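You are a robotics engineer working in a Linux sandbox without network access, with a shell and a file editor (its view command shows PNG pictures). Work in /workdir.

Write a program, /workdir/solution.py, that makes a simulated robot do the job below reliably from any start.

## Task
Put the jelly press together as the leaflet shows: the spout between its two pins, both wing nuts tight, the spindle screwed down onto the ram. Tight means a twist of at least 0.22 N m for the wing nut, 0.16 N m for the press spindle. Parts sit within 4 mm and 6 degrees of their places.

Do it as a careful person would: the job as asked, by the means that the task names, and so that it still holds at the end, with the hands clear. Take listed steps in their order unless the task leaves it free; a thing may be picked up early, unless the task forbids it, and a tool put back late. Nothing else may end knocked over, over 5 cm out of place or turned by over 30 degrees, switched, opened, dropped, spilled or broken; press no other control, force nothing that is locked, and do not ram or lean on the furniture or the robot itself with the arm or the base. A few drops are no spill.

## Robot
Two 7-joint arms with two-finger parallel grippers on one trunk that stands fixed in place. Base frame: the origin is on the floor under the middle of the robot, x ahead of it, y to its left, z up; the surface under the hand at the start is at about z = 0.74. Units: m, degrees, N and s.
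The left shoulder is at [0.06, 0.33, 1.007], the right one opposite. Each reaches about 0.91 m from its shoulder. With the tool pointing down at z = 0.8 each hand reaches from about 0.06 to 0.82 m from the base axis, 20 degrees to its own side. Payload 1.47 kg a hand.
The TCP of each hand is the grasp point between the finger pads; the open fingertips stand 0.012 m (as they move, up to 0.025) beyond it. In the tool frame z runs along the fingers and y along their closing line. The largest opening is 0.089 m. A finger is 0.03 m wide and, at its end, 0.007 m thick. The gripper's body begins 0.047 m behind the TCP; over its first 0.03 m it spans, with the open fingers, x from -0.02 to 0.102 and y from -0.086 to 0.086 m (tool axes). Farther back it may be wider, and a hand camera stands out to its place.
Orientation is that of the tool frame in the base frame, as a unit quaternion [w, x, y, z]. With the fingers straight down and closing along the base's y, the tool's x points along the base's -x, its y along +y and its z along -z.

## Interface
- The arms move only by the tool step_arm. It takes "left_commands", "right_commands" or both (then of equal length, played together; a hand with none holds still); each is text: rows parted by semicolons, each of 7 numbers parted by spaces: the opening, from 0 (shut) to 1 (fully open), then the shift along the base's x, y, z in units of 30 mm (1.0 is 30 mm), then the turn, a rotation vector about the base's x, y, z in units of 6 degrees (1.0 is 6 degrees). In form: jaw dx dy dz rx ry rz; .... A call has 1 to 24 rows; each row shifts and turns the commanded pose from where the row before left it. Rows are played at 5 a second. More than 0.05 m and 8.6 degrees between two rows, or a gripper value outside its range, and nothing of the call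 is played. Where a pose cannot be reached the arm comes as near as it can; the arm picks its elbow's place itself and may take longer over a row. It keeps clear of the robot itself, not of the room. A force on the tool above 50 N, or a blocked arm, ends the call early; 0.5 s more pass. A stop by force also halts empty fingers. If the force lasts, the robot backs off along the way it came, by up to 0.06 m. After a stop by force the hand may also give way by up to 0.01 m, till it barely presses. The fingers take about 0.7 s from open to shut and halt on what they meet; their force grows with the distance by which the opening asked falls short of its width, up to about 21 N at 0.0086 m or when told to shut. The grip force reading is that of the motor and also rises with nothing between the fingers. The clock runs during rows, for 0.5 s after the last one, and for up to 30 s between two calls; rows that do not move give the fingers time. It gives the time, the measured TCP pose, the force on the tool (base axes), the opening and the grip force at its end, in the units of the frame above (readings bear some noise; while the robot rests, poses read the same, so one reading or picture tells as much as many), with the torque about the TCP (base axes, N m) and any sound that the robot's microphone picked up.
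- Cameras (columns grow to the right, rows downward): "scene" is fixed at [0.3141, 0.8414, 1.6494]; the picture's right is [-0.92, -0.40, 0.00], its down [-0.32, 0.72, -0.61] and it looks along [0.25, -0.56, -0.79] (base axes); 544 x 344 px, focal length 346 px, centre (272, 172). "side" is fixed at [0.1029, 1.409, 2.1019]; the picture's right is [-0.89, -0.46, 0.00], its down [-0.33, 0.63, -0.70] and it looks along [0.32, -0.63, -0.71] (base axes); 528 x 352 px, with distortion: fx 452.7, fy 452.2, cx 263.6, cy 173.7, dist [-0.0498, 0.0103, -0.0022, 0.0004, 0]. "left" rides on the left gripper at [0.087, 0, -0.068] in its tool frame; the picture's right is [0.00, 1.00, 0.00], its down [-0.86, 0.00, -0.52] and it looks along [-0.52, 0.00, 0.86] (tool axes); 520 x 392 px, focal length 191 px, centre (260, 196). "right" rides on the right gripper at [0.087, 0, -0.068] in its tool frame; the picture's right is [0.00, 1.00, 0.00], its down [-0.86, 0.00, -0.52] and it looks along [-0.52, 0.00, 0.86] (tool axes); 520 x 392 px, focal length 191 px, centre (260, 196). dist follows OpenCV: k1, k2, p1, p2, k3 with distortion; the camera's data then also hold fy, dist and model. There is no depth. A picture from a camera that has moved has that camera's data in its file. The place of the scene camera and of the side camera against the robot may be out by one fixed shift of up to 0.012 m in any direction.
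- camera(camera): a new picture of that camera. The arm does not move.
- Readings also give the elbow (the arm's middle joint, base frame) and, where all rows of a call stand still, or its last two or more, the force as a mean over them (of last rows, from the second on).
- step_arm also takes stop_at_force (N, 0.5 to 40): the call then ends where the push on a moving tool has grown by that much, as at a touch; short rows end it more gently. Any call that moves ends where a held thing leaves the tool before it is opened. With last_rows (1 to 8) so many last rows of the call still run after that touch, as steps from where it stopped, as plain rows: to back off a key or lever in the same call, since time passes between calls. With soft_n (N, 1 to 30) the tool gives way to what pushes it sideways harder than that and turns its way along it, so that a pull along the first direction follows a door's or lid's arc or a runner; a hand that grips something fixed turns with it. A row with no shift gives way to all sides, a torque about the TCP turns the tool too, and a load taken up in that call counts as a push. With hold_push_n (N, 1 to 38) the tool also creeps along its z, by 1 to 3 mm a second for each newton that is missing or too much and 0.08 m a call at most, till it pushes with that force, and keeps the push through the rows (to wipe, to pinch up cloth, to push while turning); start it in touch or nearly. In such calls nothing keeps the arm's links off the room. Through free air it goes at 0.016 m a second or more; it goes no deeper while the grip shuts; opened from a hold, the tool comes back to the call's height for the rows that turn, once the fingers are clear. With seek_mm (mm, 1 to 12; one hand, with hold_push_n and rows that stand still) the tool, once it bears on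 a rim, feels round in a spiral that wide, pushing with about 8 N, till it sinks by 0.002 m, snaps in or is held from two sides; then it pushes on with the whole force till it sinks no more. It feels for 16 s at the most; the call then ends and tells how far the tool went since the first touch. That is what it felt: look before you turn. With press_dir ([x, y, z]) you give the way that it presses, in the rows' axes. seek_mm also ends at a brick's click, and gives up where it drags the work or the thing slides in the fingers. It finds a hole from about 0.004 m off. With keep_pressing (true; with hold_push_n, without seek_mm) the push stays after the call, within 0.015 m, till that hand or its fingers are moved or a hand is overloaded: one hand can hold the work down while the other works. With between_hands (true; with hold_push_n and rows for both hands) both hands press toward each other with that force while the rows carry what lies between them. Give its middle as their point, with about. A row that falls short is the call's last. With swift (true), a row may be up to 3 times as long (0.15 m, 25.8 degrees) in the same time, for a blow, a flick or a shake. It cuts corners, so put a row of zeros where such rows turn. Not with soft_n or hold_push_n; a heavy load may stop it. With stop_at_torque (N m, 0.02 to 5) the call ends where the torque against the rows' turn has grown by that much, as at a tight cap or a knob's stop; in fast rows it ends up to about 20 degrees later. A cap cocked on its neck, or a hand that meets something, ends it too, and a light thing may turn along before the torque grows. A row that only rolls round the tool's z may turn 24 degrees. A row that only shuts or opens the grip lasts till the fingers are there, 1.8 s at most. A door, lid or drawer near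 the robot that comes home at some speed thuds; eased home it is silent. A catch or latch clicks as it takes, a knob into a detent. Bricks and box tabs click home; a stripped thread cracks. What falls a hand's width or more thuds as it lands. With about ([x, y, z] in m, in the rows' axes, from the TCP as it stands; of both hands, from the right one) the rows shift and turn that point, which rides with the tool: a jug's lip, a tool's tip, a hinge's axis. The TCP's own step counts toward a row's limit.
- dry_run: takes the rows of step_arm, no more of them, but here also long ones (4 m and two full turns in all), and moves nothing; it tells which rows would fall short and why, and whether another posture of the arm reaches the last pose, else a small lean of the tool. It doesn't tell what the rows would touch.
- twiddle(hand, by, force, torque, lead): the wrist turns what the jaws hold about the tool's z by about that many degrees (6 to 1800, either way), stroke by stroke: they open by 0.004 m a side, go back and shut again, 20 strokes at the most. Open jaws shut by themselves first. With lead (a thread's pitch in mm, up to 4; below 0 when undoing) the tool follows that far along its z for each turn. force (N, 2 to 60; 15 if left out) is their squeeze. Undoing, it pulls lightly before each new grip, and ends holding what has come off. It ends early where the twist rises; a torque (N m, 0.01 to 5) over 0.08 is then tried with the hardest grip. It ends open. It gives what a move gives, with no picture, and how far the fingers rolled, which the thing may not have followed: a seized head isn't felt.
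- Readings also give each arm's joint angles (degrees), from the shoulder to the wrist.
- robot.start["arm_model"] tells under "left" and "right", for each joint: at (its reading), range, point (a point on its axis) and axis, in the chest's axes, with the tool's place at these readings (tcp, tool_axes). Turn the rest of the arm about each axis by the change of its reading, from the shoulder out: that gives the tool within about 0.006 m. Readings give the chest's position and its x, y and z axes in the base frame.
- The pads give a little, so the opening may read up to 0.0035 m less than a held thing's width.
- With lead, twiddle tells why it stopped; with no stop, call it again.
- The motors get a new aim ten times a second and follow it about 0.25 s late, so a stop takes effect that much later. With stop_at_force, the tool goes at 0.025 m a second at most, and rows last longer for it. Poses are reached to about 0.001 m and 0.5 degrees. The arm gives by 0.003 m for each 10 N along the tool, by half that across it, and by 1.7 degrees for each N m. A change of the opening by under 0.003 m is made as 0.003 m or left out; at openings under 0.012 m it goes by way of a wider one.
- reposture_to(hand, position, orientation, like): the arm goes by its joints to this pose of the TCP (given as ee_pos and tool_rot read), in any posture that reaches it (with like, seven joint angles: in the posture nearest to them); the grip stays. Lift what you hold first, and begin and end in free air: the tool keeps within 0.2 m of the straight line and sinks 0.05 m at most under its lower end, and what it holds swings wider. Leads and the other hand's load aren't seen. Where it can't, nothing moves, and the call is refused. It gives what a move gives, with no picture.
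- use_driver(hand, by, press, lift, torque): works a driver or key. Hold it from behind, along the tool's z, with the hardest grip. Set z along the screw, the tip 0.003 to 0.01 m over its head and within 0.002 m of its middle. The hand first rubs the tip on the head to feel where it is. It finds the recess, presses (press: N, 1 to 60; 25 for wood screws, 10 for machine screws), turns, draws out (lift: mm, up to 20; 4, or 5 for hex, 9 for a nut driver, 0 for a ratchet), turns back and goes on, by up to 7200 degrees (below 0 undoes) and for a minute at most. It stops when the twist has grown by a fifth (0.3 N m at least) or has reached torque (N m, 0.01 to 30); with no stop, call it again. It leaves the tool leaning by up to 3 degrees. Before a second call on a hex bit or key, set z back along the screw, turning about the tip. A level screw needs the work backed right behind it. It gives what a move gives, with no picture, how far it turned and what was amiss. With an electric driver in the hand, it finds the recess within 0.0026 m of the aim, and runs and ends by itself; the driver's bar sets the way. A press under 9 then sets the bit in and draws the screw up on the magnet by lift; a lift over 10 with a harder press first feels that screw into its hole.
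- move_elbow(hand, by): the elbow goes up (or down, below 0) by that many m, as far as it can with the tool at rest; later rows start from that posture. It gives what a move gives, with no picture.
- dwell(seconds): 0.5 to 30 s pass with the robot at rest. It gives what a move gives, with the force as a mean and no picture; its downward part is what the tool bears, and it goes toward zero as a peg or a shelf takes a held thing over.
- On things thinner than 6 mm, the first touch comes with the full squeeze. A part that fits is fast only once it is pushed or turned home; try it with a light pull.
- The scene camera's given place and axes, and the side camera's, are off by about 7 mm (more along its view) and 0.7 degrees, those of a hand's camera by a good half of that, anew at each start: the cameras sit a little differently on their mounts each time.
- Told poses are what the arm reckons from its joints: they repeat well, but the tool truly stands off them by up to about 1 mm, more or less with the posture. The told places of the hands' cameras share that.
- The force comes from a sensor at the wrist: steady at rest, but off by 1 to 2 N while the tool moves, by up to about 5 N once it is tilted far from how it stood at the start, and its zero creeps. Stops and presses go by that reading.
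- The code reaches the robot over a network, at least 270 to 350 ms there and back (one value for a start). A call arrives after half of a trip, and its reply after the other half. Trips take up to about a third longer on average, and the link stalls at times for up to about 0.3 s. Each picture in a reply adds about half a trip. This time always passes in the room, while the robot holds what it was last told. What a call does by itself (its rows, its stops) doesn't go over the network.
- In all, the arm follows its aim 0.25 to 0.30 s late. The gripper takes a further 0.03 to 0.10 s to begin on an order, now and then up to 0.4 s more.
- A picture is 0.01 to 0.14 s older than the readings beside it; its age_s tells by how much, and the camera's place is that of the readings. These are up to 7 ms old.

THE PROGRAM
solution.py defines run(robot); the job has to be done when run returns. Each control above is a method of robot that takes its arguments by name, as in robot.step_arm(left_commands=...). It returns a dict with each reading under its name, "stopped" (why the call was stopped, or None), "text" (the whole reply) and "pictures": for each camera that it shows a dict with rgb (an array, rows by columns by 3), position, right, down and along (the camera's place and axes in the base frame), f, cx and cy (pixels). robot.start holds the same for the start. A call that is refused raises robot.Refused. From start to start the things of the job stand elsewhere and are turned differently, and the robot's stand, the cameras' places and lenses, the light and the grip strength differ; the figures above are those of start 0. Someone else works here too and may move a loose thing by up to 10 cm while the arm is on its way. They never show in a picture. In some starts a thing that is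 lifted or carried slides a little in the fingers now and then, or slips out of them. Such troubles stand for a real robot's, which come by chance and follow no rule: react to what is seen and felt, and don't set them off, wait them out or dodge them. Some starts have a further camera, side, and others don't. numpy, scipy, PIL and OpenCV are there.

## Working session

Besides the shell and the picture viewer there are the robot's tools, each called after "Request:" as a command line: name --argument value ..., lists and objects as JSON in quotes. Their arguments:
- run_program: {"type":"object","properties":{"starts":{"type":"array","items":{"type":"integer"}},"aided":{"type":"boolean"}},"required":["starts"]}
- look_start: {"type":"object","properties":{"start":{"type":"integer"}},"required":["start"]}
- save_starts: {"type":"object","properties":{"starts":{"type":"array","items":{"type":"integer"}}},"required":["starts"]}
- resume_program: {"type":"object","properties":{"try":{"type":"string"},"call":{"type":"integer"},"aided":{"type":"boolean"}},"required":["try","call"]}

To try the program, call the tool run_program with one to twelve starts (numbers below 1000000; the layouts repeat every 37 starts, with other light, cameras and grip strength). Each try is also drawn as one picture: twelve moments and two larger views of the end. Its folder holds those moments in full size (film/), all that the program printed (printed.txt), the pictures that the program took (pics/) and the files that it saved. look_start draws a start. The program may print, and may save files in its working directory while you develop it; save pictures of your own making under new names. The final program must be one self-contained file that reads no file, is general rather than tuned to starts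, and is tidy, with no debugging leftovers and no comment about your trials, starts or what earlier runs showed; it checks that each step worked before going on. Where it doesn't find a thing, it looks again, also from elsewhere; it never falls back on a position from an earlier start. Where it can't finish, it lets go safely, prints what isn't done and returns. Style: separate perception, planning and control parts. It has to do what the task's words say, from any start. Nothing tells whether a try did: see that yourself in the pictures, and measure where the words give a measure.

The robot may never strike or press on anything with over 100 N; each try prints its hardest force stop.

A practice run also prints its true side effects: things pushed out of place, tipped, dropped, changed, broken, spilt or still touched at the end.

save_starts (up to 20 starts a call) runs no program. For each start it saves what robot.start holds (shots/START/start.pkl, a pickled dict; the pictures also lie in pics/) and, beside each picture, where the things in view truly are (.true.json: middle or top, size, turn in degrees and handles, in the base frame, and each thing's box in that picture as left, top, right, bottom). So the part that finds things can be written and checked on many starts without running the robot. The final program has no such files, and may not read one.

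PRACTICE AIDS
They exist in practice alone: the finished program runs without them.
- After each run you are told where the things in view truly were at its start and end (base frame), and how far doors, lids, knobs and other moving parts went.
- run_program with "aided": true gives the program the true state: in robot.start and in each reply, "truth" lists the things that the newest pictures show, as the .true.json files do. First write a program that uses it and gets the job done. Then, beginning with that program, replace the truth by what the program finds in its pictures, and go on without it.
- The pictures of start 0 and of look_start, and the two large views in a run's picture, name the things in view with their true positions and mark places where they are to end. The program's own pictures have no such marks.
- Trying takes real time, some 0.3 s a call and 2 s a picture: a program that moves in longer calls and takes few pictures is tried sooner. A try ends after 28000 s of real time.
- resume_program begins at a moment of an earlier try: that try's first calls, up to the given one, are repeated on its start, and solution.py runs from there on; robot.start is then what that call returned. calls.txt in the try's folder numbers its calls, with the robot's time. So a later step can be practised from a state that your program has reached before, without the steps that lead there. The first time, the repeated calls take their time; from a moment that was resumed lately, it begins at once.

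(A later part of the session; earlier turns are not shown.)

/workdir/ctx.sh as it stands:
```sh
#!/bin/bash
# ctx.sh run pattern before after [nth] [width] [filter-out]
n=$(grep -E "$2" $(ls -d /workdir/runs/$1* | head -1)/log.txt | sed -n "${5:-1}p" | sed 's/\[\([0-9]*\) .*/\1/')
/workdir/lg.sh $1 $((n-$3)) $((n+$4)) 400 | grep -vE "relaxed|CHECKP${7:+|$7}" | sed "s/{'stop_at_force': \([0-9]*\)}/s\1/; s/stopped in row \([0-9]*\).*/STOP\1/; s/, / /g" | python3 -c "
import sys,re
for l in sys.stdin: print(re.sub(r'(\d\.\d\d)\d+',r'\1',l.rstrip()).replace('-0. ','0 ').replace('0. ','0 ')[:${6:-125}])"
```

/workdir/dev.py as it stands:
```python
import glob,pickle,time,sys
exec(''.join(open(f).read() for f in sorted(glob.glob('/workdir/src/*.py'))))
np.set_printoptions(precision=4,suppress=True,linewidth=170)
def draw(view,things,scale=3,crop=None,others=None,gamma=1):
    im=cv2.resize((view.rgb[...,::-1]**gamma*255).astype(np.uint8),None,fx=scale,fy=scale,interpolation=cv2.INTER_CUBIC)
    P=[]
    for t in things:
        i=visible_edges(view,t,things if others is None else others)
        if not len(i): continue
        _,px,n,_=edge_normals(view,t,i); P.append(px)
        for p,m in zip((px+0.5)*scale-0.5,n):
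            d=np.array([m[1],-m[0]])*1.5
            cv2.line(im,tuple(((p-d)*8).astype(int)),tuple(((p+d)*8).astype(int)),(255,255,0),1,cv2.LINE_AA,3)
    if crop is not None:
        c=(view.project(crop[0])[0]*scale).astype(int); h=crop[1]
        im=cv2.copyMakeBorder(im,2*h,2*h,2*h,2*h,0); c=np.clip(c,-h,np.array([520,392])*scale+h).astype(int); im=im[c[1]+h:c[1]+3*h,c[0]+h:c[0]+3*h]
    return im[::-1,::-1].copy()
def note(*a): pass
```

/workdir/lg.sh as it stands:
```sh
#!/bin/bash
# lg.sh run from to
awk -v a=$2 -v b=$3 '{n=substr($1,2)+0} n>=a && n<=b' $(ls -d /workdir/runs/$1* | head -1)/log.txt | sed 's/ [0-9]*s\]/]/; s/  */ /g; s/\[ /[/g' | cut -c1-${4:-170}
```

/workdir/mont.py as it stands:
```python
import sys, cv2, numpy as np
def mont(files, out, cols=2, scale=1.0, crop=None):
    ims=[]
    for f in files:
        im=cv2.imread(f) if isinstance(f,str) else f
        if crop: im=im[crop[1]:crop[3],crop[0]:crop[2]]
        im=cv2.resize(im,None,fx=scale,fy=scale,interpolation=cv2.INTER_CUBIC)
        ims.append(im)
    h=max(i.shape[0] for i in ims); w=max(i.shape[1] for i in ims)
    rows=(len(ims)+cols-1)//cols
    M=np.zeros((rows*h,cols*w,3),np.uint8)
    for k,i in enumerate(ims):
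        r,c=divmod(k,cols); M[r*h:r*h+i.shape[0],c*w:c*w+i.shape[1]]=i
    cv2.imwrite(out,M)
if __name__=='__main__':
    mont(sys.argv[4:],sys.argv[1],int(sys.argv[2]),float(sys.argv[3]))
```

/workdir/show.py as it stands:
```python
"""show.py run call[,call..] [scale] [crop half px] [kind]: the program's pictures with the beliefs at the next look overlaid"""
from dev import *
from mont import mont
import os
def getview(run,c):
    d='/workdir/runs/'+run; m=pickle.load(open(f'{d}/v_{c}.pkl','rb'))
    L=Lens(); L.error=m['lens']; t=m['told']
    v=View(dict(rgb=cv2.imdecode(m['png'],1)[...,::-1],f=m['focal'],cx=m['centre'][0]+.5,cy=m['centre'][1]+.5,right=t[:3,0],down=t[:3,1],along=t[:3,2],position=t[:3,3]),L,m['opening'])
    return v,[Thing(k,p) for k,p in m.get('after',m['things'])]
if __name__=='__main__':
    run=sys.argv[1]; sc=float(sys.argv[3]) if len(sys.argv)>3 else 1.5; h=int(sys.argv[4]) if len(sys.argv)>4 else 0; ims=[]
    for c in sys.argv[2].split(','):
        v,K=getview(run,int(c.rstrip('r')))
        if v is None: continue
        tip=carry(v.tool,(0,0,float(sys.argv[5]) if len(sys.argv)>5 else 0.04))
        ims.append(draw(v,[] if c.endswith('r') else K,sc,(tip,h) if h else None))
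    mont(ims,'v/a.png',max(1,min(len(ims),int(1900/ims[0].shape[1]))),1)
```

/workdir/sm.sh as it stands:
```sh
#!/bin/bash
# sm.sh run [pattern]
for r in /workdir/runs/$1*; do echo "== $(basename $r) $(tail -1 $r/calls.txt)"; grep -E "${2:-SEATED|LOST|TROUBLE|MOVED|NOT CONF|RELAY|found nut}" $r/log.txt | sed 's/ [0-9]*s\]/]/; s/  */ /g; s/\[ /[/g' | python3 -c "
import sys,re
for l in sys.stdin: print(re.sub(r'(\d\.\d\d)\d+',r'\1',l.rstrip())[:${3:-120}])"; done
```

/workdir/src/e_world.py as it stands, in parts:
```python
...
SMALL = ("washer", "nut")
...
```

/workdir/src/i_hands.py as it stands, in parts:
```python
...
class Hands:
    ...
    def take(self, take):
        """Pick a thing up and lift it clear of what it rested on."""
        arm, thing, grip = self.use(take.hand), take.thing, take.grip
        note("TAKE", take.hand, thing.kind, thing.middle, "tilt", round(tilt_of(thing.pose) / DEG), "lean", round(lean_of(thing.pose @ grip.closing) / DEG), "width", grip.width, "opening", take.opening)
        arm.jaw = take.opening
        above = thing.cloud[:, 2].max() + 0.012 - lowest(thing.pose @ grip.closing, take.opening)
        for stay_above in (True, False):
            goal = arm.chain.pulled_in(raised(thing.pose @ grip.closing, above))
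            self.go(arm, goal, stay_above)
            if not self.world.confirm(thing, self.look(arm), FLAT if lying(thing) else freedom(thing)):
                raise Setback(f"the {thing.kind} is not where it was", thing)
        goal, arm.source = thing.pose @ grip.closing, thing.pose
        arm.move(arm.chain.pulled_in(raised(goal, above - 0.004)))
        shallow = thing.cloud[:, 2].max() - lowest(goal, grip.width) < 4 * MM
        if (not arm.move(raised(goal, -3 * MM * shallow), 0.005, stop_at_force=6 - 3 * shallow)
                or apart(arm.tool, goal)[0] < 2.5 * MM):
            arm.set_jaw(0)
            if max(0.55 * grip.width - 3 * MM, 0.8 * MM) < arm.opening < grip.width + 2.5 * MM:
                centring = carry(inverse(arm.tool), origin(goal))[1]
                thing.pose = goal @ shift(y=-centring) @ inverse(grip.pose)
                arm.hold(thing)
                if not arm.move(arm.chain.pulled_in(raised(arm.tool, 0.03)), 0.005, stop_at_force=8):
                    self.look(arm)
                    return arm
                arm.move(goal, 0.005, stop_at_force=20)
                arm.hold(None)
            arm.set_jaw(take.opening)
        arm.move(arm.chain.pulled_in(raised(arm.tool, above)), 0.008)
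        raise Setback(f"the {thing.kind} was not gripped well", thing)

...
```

```bash
cd /workdir; sed -i 's/(\\d\\.\\d\\d)\\d+/(\\d\\.\\d\\d\\d)\\d+/' ctx.sh; ./ctx.sh 038_start259 "TAKE.*washer" 0 10 1 130; ./sm.sh 038_start259 "TAKE.*(nut|washer)|found (nut|washer)|RELAY" 150 | tail -42 | head -16; ./ctx.sh 038_start259 "LOST the nut" 9 0 1 130
```

```text
[446] confirm yoke 0.530 [0.042 0.027 -0.01 ] 0.560 [0.851 -0.082 0.343] [-0.624 -0.069 -0.128]
[446] SEATED yoke True [-0.037 -0.034 -0.01 ] [0.001 0.002 -0.017]
[446] TAKE left washer [0.608 -0.244 0.758] tilt 0 lean 20 width 0.022 opening 0.044
[447] . l 16x[-109. -433.7 20 -10.3 -18.6 -34.1] p [593.8 -230 975.5] F [1.2 -0.1 -0.5] T [0.01 0.17 -0.06] w44.7 g0
[448] confirm washer 0.780 [-0.239 -0.622 0 ] 0.820 [-0.47 -1.181 0.006] [0 0 0.]
[449] . l 12x[15.6 -17.2 -177.6 -0.2 -0.2 -0.1] p [609.9 -246.6 798.4] F [1.7 -0.2 -1.0] T [0.01 0.23 -0.08] w44.7 g0
[450] confirm washer 0.640 [0.272 0.394 0 ] 0.650 [0.373 0.445 0.077] [0 0 0.]
[451] . l 3x[0 0 -4.3 0.4 0.1 -0.1] p [610 -246.8 794.7] F [1.8 -0.2 -1.0] T [0.01 0.23 -0.07] w44.7 g0
[452] . l 5x[-0.1 0.2 -13.3 0 0.2 0.4] {'stop_at_force': np.int64(6)} p [610.1 -246.6 781.4] F [1.5 -0.5 -0.7] T [0.06 0.2 -0.05] 
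[453] . l 3x[0 0 0 0 0 0.] p [610.4 -246.6 782.7] F [1.8 0.1 1.7] T [0.08 0.13 -0.04] w21.6 g28
[454] . l 9x[-0.1 0.1 30 0 0 0 ] s8 p [609.6 -246.8 811.3] F [1.0 -0.8 -1.0] T [0.1 0.12 -0.03] w21.6 g28
[455] inhand washer 0.530 0.530 [0 0 -0.] [0 0 -0.]
[456] . l 22x[188. 401. 173.4 0.1 -0.1 18.5] p [797.7 153.4 985.1] F [0.8 0.0 -0.7] T [0.01 0.12 -0.03] w21.6 g28
== 038_start259 963 2314.7 s reposture_to
[39] found washer [((0.78), ([0.60, -0.24, 0.75]), 0), ((0.7), ([0.64, -0.23, 0.75]), 0)]
[283] RELAY to [0.56 0.1 0.74] 0.00
[332] RELAY to [0.56 0.1 0.74] 0.00
[402] RELAY to [0.68 0.57 0.74 ] 0.00
[446] TAKE left washer [0.60 -0.24 0.75] tilt 0 lean 20 width 0.02 opening 0.04
[471] TAKE right washer [0.64 -0.23 0.75] tilt 0 lean 0 width 0.02 opening 0.04
[487] found washer [((0.63), ([0.65 , -0.23, 0.75]), 0)]
[487] TAKE right washer [0.65 -0.23 0.75] tilt 0 lean 0 width 0.02 opening 0.04
[508] RELAY to [0.53 0.12 0.74 ] 0.00
[510] TAKE left washer [0.53 0.12 0.74] tilt 0 lean 0 width 0.02 opening 0.04
[547] found nut [((0.6), ([0.50, -0.26, 0.75]), 0), ((0.46), ([0.55, -0.26, 0.75]), 98)]
[549] TAKE left nut [0.50 -0.26 0.75] tilt 0 lean 20 width 0.04 opening 0.06
[575] found nut [((0.6), ([0.50, -0.26, 0.75]), 0)]
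[579] TAKE left nut [0.50 -0.26 0.75] tilt 0 lean 20 width 0.04 opening 0.06
[605] found nut [((0.6), ([0.50, -0.26 , 0.75]), 0)]
[550] . l 22x[153.8 -699.4 0 -5.8 -19.3 52.9] p [453.3 -149.2 1079.5] F [0.1 -0.6 -0.5] T [0.09 0.03 0.01] w64.9 g0
[551] . l 3x[15.2 -66.2 0.2 -1.5 -2.2 4.6] p [468.2 -215.7 1079.9] F [-0.1 -0.4 -1.0] T [0.08 -0.04 0.01] w64.9 g0
[552] confirm nut 0.570 [-0.767 -0.298 0 ] 0.600 [-1.343 -0.555 -0.015] [0 0 0.331]
[553] . l 17x[33.4 -45.4 -274.5 -0.1 0.1 0.1] p [502. -260.1 805.7] F [0.2 -0.7 -0.9] T [0.12 0.0 0.03] w64.9 g0
[554] confirm nut 0.620 [0.5 -0.143 -0.001] 0.640 [0.534 -0.192 -0.131] [0 0 0.817]
[555] . l 3x[-0.1 -0.7 -4.3 0.2 0.1 0.1] p [501.7 -261.2 801.8] F [0.0 -0.8 -0.5] T [0.13 -0.01 0.03] w64.9 g0
[556] . l 6x[0.2 0.4 -19.9 0.1 0.1 0.2] {'stop_at_force': np.int64(6)} p [502.4 -260.5 781.3] F [0.2 -0.5 -1.0] T [0.1 0.0 0.01] w
[557] . l 3x[0 0 0 0 0 0.] p [502.8 -260.6 781.6] F [0.2 -0.7 -0.8] T [0.14 -0.02 0.03] w45.6 g28
[558] . l 3x[0 0 0 0 0 0.] p [502.8 -260.6 781.6] F [0.0 -0.9 -0.9] T [0.15 -0.03 0.03] w65.1 g0
[559] . l 5x[0 0 23.6 0 0 0 ] p [502.3 -260.9 805.2] F [0.0 -0.5 -1.1] T [0.1 -0.04 0.0] w65.1 g0
[559] LOST the nut was not gripped well
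```

```bash
cd /workdir; sed -i 's/stop_at_force=6 - 3 \* shallow/stop_at_force=3 if shallow else 6/' src/i_hands.py; ./ctx.sh 038_start259 "LOST the washer" 8 0 1 130;  ./ctx.sh 038_start291 "LOST the washer" 9 0 1 130; ./sm.sh 038_start291 "found washer|TAKE.*washer|gone" 150 | head -12
```

```text
[470] . l 22x[-462.3 328. 118.1 11.1 14. -21.8] p [353.3 510.5 1079.9] F [1.2 -0.6 0.2] T [0.1 0.18 -0.04] w30.9 g0
[471] . l 4x[-52.9 39.9 -0.1 0.9 2.2 -2.8] p [301.4 549.7 1080.3] F [0.3 -0.1 -0.4] T [0.02 0.06 -0.03] w30.9 g0
[471] TAKE right washer [0.649 -0.237 0.758] tilt 0 lean 0 width 0.022 opening 0.044
[472] . r 16x[348.2 312.7 0 0 -0.4 -34.9] p [648.8 -237.3 1078.7] F [0.0 0.0 -0.7] T [-0.01 0.03 0.0] w44.1 g0
[473] confirm washer 0.770 [0.701 0.071 0 ] 0.830 [1.563 0.077 0.086] [0 0 0.]
[474] . r 18x[2. 0.1 -285.2 0.1 0 0 ] p [651.1 -237.5 794.4] F [-0.1 0.0 -0.2] T [0.0 0.03 0.0] w44.1 g0
[475] confirm washer 0.000 [0 0 0.] 0.000 [0 0 0.] [0 0 0.]
[476] . r 3x[-0.4 0.4 -3.7 0.1 0 0.1] p [650.2 -237.1 791.2] F [0.1 -0.1 -0.2] T [0.01 0.06 0.0] w44.1 g0
[477] . r 5x[0.4 0 -12.9 0.1 0 0.1] {'stop_at_force': np.int64(3)} p [650.5 -238. 778.5] F [0.1 0.1 -0.4] T [-0.01 0.05 0.01] w44.
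[478] . r 4x[0 0 13.4 0 0 0 ] p [650 -238. 792.1] F [0.0 -0.1 -0.2] T [0.02 0.04 -0.01] w44.1 g0
[478] LOST the washer was not gripped well
[558] recheck board 0.240 0.330 [-0.464 1.251 0 ]
[558] found washer [((0.57) ([0.601 -0.142 0.755]) 33)]
[558] TAKE right washer [0.601 -0.142 0.755] tilt 33 lean 0 width 0.022 opening 0.044
[559] . r 5x[-40.2 9.1 21.1 -0.2 0.1 1.1] p [600.8 -141.9 867.5] F [0.7 1.2 0.2] T [-0.19 0.1 -0.02] w44.2 g0
[560] confirm washer 0.600 [0.165 -0.37 0 ] 0.610 [-0.046 -0.873 0 ] [0 0 0.245]
[561] . r 8x[0.1 -0.4 -69.3 -0.2 0 0.2] p [601.2 -142.2 797.8] F [0.7 1.3 0.5] T [-0.21 0.1 -0.02] w44.2 g0
[562] confirm washer 0.590 [0.128 -0.228 0 ] 0.600 [0.016 -0.46 0 ] [0 0 -0.754]
[563] . r 3x[0 -0.3 -4.1 0.2 0.2 -0.3] p [601.2 -142.4 793.9] F [0.7 1.4 0.3] T [-0.21 0.09 -0.02] w44.2 g0
[564] . r 6x[0 -0.1 -15.3 0.2 -0.3 0.1] {'stop_at_force': np.int64(6)} p [600.7 -142.4 778.7] F [0.7 1.4 0.1] T [-0.22 0.1 -0.02] 
[565] . r 3x[0 0 0 0 0 0.] p [601.4 -139.9 782.2] F [0.1 3.4 4.8] T [-0.11 0.11 -0.03] w3.8 g26
[566] . r 3x[0 0 0 0 0 0.] p [601.4 -140.1 782.3] F [0.6 1.2 0.2] T [-0.19 0.09 -0.02] w44.2 g0
[567] . r 5x[0 0 19.1 0 0 0 ] p [600.8 -142.3 798.2] F [0.7 1.5 0.1] T [-0.23 0.09 -0.03] w44.2 g0
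[567] LOST the washer was not gripped well
== 038_start291 871 2176.1 s reposture_to
[40] found washer [((0.71), ([0.64, -0.15 , 0.75]), 0)]
[40] found washer [((0.2), ([0.62, -0.13 , 0.75 ]), 0), ((0.1), ([0.65, -0.17, 0.75]), 43)]
[492] TAKE right washer [0.64 -0.15 0.75] tilt 0 lean 0 width 0.02 opening 0.04
[519] TAKE left washer [0.51 0.15 0.74] tilt 0 lean 0 width 0.02 opening 0.04
[558] found washer [((0.57), ([0.60, -0.14, 0.75]), 33)]
[558] TAKE right washer [0.60 -0.14 0.75] tilt 33 lean 0 width 0.02 opening 0.04
[581] found washer [((0.16), ([0.58, -0.01, 0.77 ]), 48), ((0.11), ([0.58, -0.04, 0.76]), 59)]
[601] found washer [((0.27), ([0.37, -0.15, 0.74]), 90), ((0.2), ([0.37, 0.02, 0.74]), 74)]
[618] found washer [((0.39), ([0.59, -0.14, 0.75]), 78), ((0.27), ([0.36, 0.05, 0.74]), 74)]
[633] found washer [((0.42), ([0.6 , -0.14, 0.75]), 90), ((0.27), ([0.37, -0.17, 0.74]), 90)]
[641] found washer [((0.38), ([0.59, -0.14 , 0.75]), 88), ((0.13), ([0.29, -0.25, 0.74]), 0)]
```

```bash
cd /workdir; grep -E "^\[47[57] " runs/038_start259/log.txt | cut -c1-330; python - <<'E'
from show import *
ims=[]
for run,c,p in (('038_start259',473,(.65,-.237,.758)),('038_start259',475,(.65,-.237,.758)),('038_start291',560,(.6,-.142,.755)),('038_start291',562,(.6,-.142,.755)),('038_start291',569,(.6,-.142,.755)),('038_start291',571,(.6,-.142,.755))):
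    try: v,K=getview(run,c)
    except Exception as e: print(e); continue
    ims.append(draw(v,[t for t in K if t.kind in SMALL],3,(np.array(p),200),others=K))
mont(ims,'v/a.png',3,1)
E
```

```text
[475 114s] confirm washer 0.000 [0. 0. 0.] 0.000 [0. 0. 0.] [0. 0. 0.]
[477 114s]    . r 5x[  0.4  -0.  -12.9   0.1   0.    0.1] {'stop_at_force': np.int64(3)} p [ 650.5 -238.   778.5] F [0.1, 0.1, -0.4] T [-0.01, 0.05, 0.01] w44.1 g0 stopped in row 5 (right hand): the force on the tool changed by as much as was asked; the commanded pose now lies on the row's line, as far along as the tool got 
```

View /workdir/v/a.png

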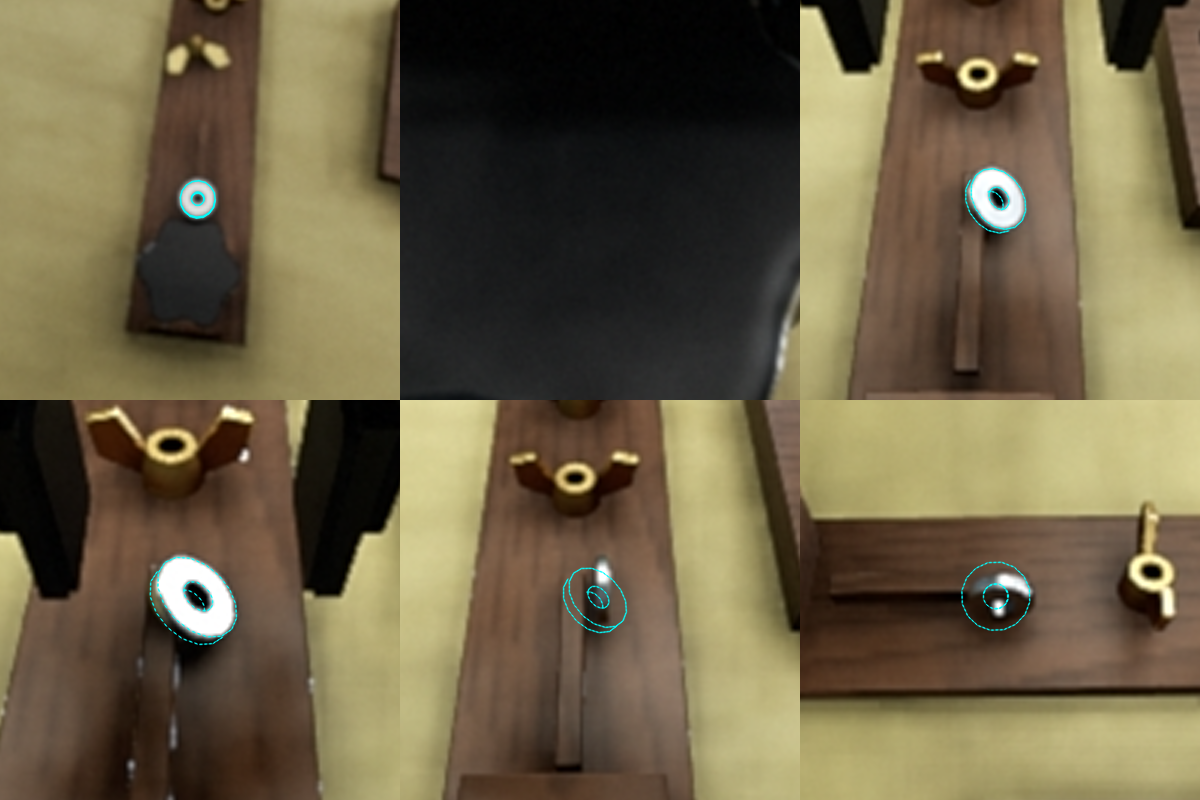

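```bash
cd /workdir; grep -B3 -h "LOST the stave does not look" runs/038*/log.txt | grep -E "confirm|SEATED" | cut -c1-140; echo; ./sm.sh 038_start265 "found stave|gone|LOST" 420 | head -12; ./ctx.sh 038_start265 "LOST some" 7 0 1 130 "inhand|confirm"
```

```text
[253 90s] confirm stave 0.200 [-0.     0.018  0.002] 0.240 [-0.92   0.929 -1.021] [-0.55  -0.251 -0.596]
[253 90s] SEATED stave False [0. 0. 0.] [0. 0. 0.]
[280 85s] confirm stave 0.210 [-0.045  0.012  0.001] 0.220 [-0.211 -0.17  -0.072] [0.021 0.019 0.091]
[280 85s] SEATED stave False [0. 0. 0.] [0. 0. 0.]
[230 74s] confirm stave 0.140 [-0.041 -0.046 -0.001] 0.190 [-0.166 -0.112 -1.271] [ 0.32   0.039 -0.528]
[230 74s] SEATED stave False [0. 0. 0.] [0. 0. 0.]
[365 93s] confirm stave 0.200 [ 0.03  -0.01  -0.001] 0.210 [-0.011 -0.119 -0.303] [-0.051  0.475  0.136]
[365 93s] SEATED stave False [0. 0. 0.] [0. 0. 0.]

== 038_start265 467 1141.9 s reposture_to
[40] found stave [((0.52), ([0.75, 0.26, 0.78]), 0), ((0.51), ([0.60, -0.00, 0.78]), 0), ((0.5), ([0.58, 0.05, 0.78]), 0), ((0.5), ([0.57, -0.23, 0.78]), 0), ((0.49), ([0.52, -0.29, 0.78]), 0), ((0.47), ([0.44, -0.07, 0.78]), 0), ((0.47), ([0.47, 0.24, 0.78]), 0), ((0.42), ([0.38, 0.06, 0.75]), 90), ((0.33), ([0.38, -0.05, 0.78]), 0), ((0.15), ([0.55, 0.02, 0.75]), 90)]
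[40] found stave [((0.33), ([0.38, -0.05, 0.78]), 0), ((0.13), ([0.39, -0.02, 0.75]), 90)]
[350] found stave [((0.55), ([0.51 , 0.42, 0.78]), 0), ((0.03), ([0.48, 0.40, 0.75]), 90), ((0.03), ([0.51, 0.43 , 0.75]), 86)]
[350] found stave [((0.25), ([0.60, 0.26 , 0.82]), 34), ((0.21), ([0.67, 0.23, 0.81]), 167)]
[373] LOST something is in the way of the stave
[392] found stave [((0.55), ([0.51, 0.42, 0.78]), 0), ((0.03), ([0.53, 0.41 , 0.75]), 88), ((0.03), ([0.52, 0.42 , 0.75]), 94)]
[392] found stave [((0.28), ([0.61, 0.25, 0.82]), 29), ((0.16), ([0.60, 0.32, 0.82]), 0)]
[399] found stave [((0.28), ([0.60, 0.19, 0.82]), 0), ((0.04), ([0.68, 0.20, 0.78]), 89)]
[463] gone clutter [1.06 -0.21 0.77 ]
[463] found stave [((0.34), ([0.37, -0.05, 0.78]), 0), ((0.18), ([0.37 , -0.06, 0.78]), 0)]
[366] . l 3x[0.3 -0.4 0 0.1 -0.1 -0.1] p [563. 229.7 969.4] F [-0.9 0.0 0.6] T [-0.01 -0.14 -0.01] w12.0 g28
[367] . l 18x[0.4 -0.4 -76.2 -0.1 -0.2 0 ] s4 p [563.8 229.2 954.6] F [-1.2 0.0 1.3] T [0.01 -0.16 -0.01] w12.0 g27 STOP6
[368] . l 3x[0 0 15. 0 0 0.] p [563.4 229. 970 ] F [-1.3 0.0 0.7] T [0.0 -0.18 -0.01] w12.0 g28
[369] off [0.035 -0.056 110.664] [0.216 -0.134 0.025]
[370] . l 3x[0.4 0 0 0.1 0.2 0 ] p [563.3 229.1 969.9] F [-1.2 0.2 0.6] T [-0.04 -0.18 -0.01] w12.0 g28
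[371] . l 18x[0.5 -0.1 -76.6 0 0.2 0 ] s4 p [563.7 229.4 954.8] F [-1.6 0.0 1.3] T [0.01 -0.2 0.0] w12.0 g28 STOP5
[372] . l 3x[0 0 15. 0 0 0.] p [563.7 229.3 969.6] F [-1.0 0.2 0.7] T [-0.03 -0.15 0.0] w12.0 g28
[373] off [0.2 0.009 110.164] [0.084 -0.109 0.059]
[373] LOST something is in the way of the stave
```

```bash
cd /workdir; ./ctx.sh 038_start261 "LOST the spindle" 30 0 1 150 "inhand|confirm" | cut -c1-150 | head -42
```

```text
[850] . l 4x[0.8 0.9 -7.4 -0.2 0.1 0 ] s4 p [656.5 277.9 1019.7] F [0.2 -0.5 -1.1] T [0.07 0.03 0.04] w48.8 g18
[851] off [0.312 0.715 23.526] [-0.309 0.121 -0.018]
[852] . l 3x[-1.2 -0.4 0 0.1 -0.3 0 ] p [654.9 278.1 1019.5] F [-0.2 -0.9 -1.6] T [0.08 -0.06 0.09] w48.8 g19
[853] . l 6x[0.4 -0.6 -16.4 0.2 0.3 0 ] s4 p [655.1 276.5 1003. ] F [0.0 -0.3 -1.1] T [0.05 0.0 0.04] w48.8 g19
[854] off [0.429 -0.48 6.772] [0.177 0.163 0.036]
[855] . l 3x[0.1 1. 0.2 -0.2 0 0 ] s4 p [655.4 278.6 1003.6] F [0.2 -0.4 -1.4] T [0.05 -0.01 0.04] w48.8 g19
[856] . l 16x[0 0 -14. 0 0 0.] s3 p [655.9 278.8 998.6] F [0.2 -0.5 0.1] T [0.04 -0.03 0.05] w48.8 g18 STOP8
[856] LEFT 2.513
[857] . l 3x[0 0 0 0 0 0.] {'hold_push_n': 6 'seek_mm': 4 'press_dir': [-0.0 -0.0 -1.0]} p [657.6 280.4 990.8] F [0.2 -0.6 0.5] T [0.05 -0.07 0.06] w4
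[858] . l 14x[0 0 0 0 0 -45.] {'hold_push_n': 4 'press_dir': [-0.0 -0.0 -1.0] 'about': [0.014 -0.015 -0.076]} p [673.8 286.1 989.8] F [1.4 -0.4 3.3] T
[859] . l 8x[0 0 6. 0 0 0.] s7 p [673.2 286. 993.3] F [0.0 -0.1 -1.6] T [0.0 -0.01 0.01] w48.5 g19
[860] . l 11x[-18. -8.5 33.9 2. -1.4 45.6] p [654.5 276.9 1027. ] F [0.2 -0.4 -1.4] T [0.05 0.01 0.02] w48.5 g18
[861] off [0.065 -0.726 32.7 ] [-0.144 -0.074 -0.192]
[862] . l 3x[0.4 0.3 0 0.2 -0.1 0.2] p [655.8 277.7 1026.6] F [-0.2 -0.2 -1.2] T [0.04 -0.03 0.03] w48.5 g18
[863] . l 4x[-0.9 -0.5 -9.3 0.2 -0.1 0.1] s4 p [654.4 277.8 1017.3] F [0.0 -0.2 -1.2] T [0.04 -0.02 0.02] w48.5 g18
[864] off [-0.55 0.061 23.334] [0.338 -0.062 0.294]
[865] . l 3x[0.8 -0.1 0 -0.2 0.3 -0.3] p [655.2 277. 1017.2] F [-0.1 -0.5 -1.4] T [0.05 -0.04 0.05] w48.5 g19
[866] . l 6x[0 0.7 -16.2 0 -0.2 0.2] s4 p [656.1 278.2 1001.9] F [0.0 -0.3 -1.0] T [0.06 0.01 0.03] w48.5 g19
[867] off [0.169 1.048 7.452] [-0.089 -0.001 0.215]
[868] . l 3x[-0.9 -0.6 -0.4 0.1 -0.1 -0.2] s4 p [654.6 276.9 1001.6] F [-0.2 -0.6 -1.3] T [0.08 -0.04 0.06] w48.5 g19
[869] . l 16x[0 0 -14. 0 0 0.] s3 p [654.6 277.2 990.8] F [-0.2 -0.3 0.2] T [0.02 -0.09 0.06] w48.5 g18 STOP14
[869] LEFT -3.643
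[870] . l 14x[0 0 0 0 0 -45.] {'hold_push_n': 4 'press_dir': [-0.0 -0.0 -1.0] 'about': [0.014 -0.013 -0.075]} p [668.4 283.4 990.6] F [1.2 -0.2 2.9] T
[871] . l 8x[0 0 6. 0 0 0.] s7 p [668.1 283.5 993.8] F [0.2 -0.6 -1.4] T [0.05 0.01 -0.01] w48.5 g19
[872] . l 11x[-12.9 -5.9 31.7 0.3 -1.3 45.1] p [654.7 277.7 1025.5] F [0.1 -0.3 -1.2] T [0.05 0.01 0.02] w48.5 g18
[873] off [-0.056 -0.201 31.685] [-0.083 -0.178 0.175]
[874] . l 3x[0.3 -0.1 0 0.2 0.1 -0.2] p [655.9 278.5 1025.3] F [-0.1 -0.4 -1.2] T [0.05 -0.03 0.05] w48.5 g19
[875] . l 4x[-0.9 -0.9 -8.4 0.2 0 -0.1] s4 p [654.7 277.1 1017. ] F [0.1 -0.6 -1.3] T [0.08 0.0 0.05] w48.5 g19
[876] off [-0.418 -0.817 23.154] [0.121 0.155 -0.045]
[877] . l 3x[0.8 0.5 0 -0.2 0 0 ] p [655.4 277.6 1016.9] F [-0.1 -0.3 -1.4] T [0.03 -0.02 0.03] w48.5 g18
[878] . l 6x[0.1 0 -16.1 -0.3 0 0 ] s4 p [655.9 276.9 1000.8] F [0.1 -0.5 -1.3] T [0.05 -0.01 0.04] w48.5 g18
[879] off [0.764 0.274 8.732] [0.109 -0.282 -0.115]
[880] . l 3x[-0.4 0.2 -1.6 0.1 0.3 0.1] s4 p [655.5 277.8 998.9] F [0.1 -0.1 -1.2] T [0.04 0.01 0.02] w48.5 g19
[880] LOST the spindle does not go in
```

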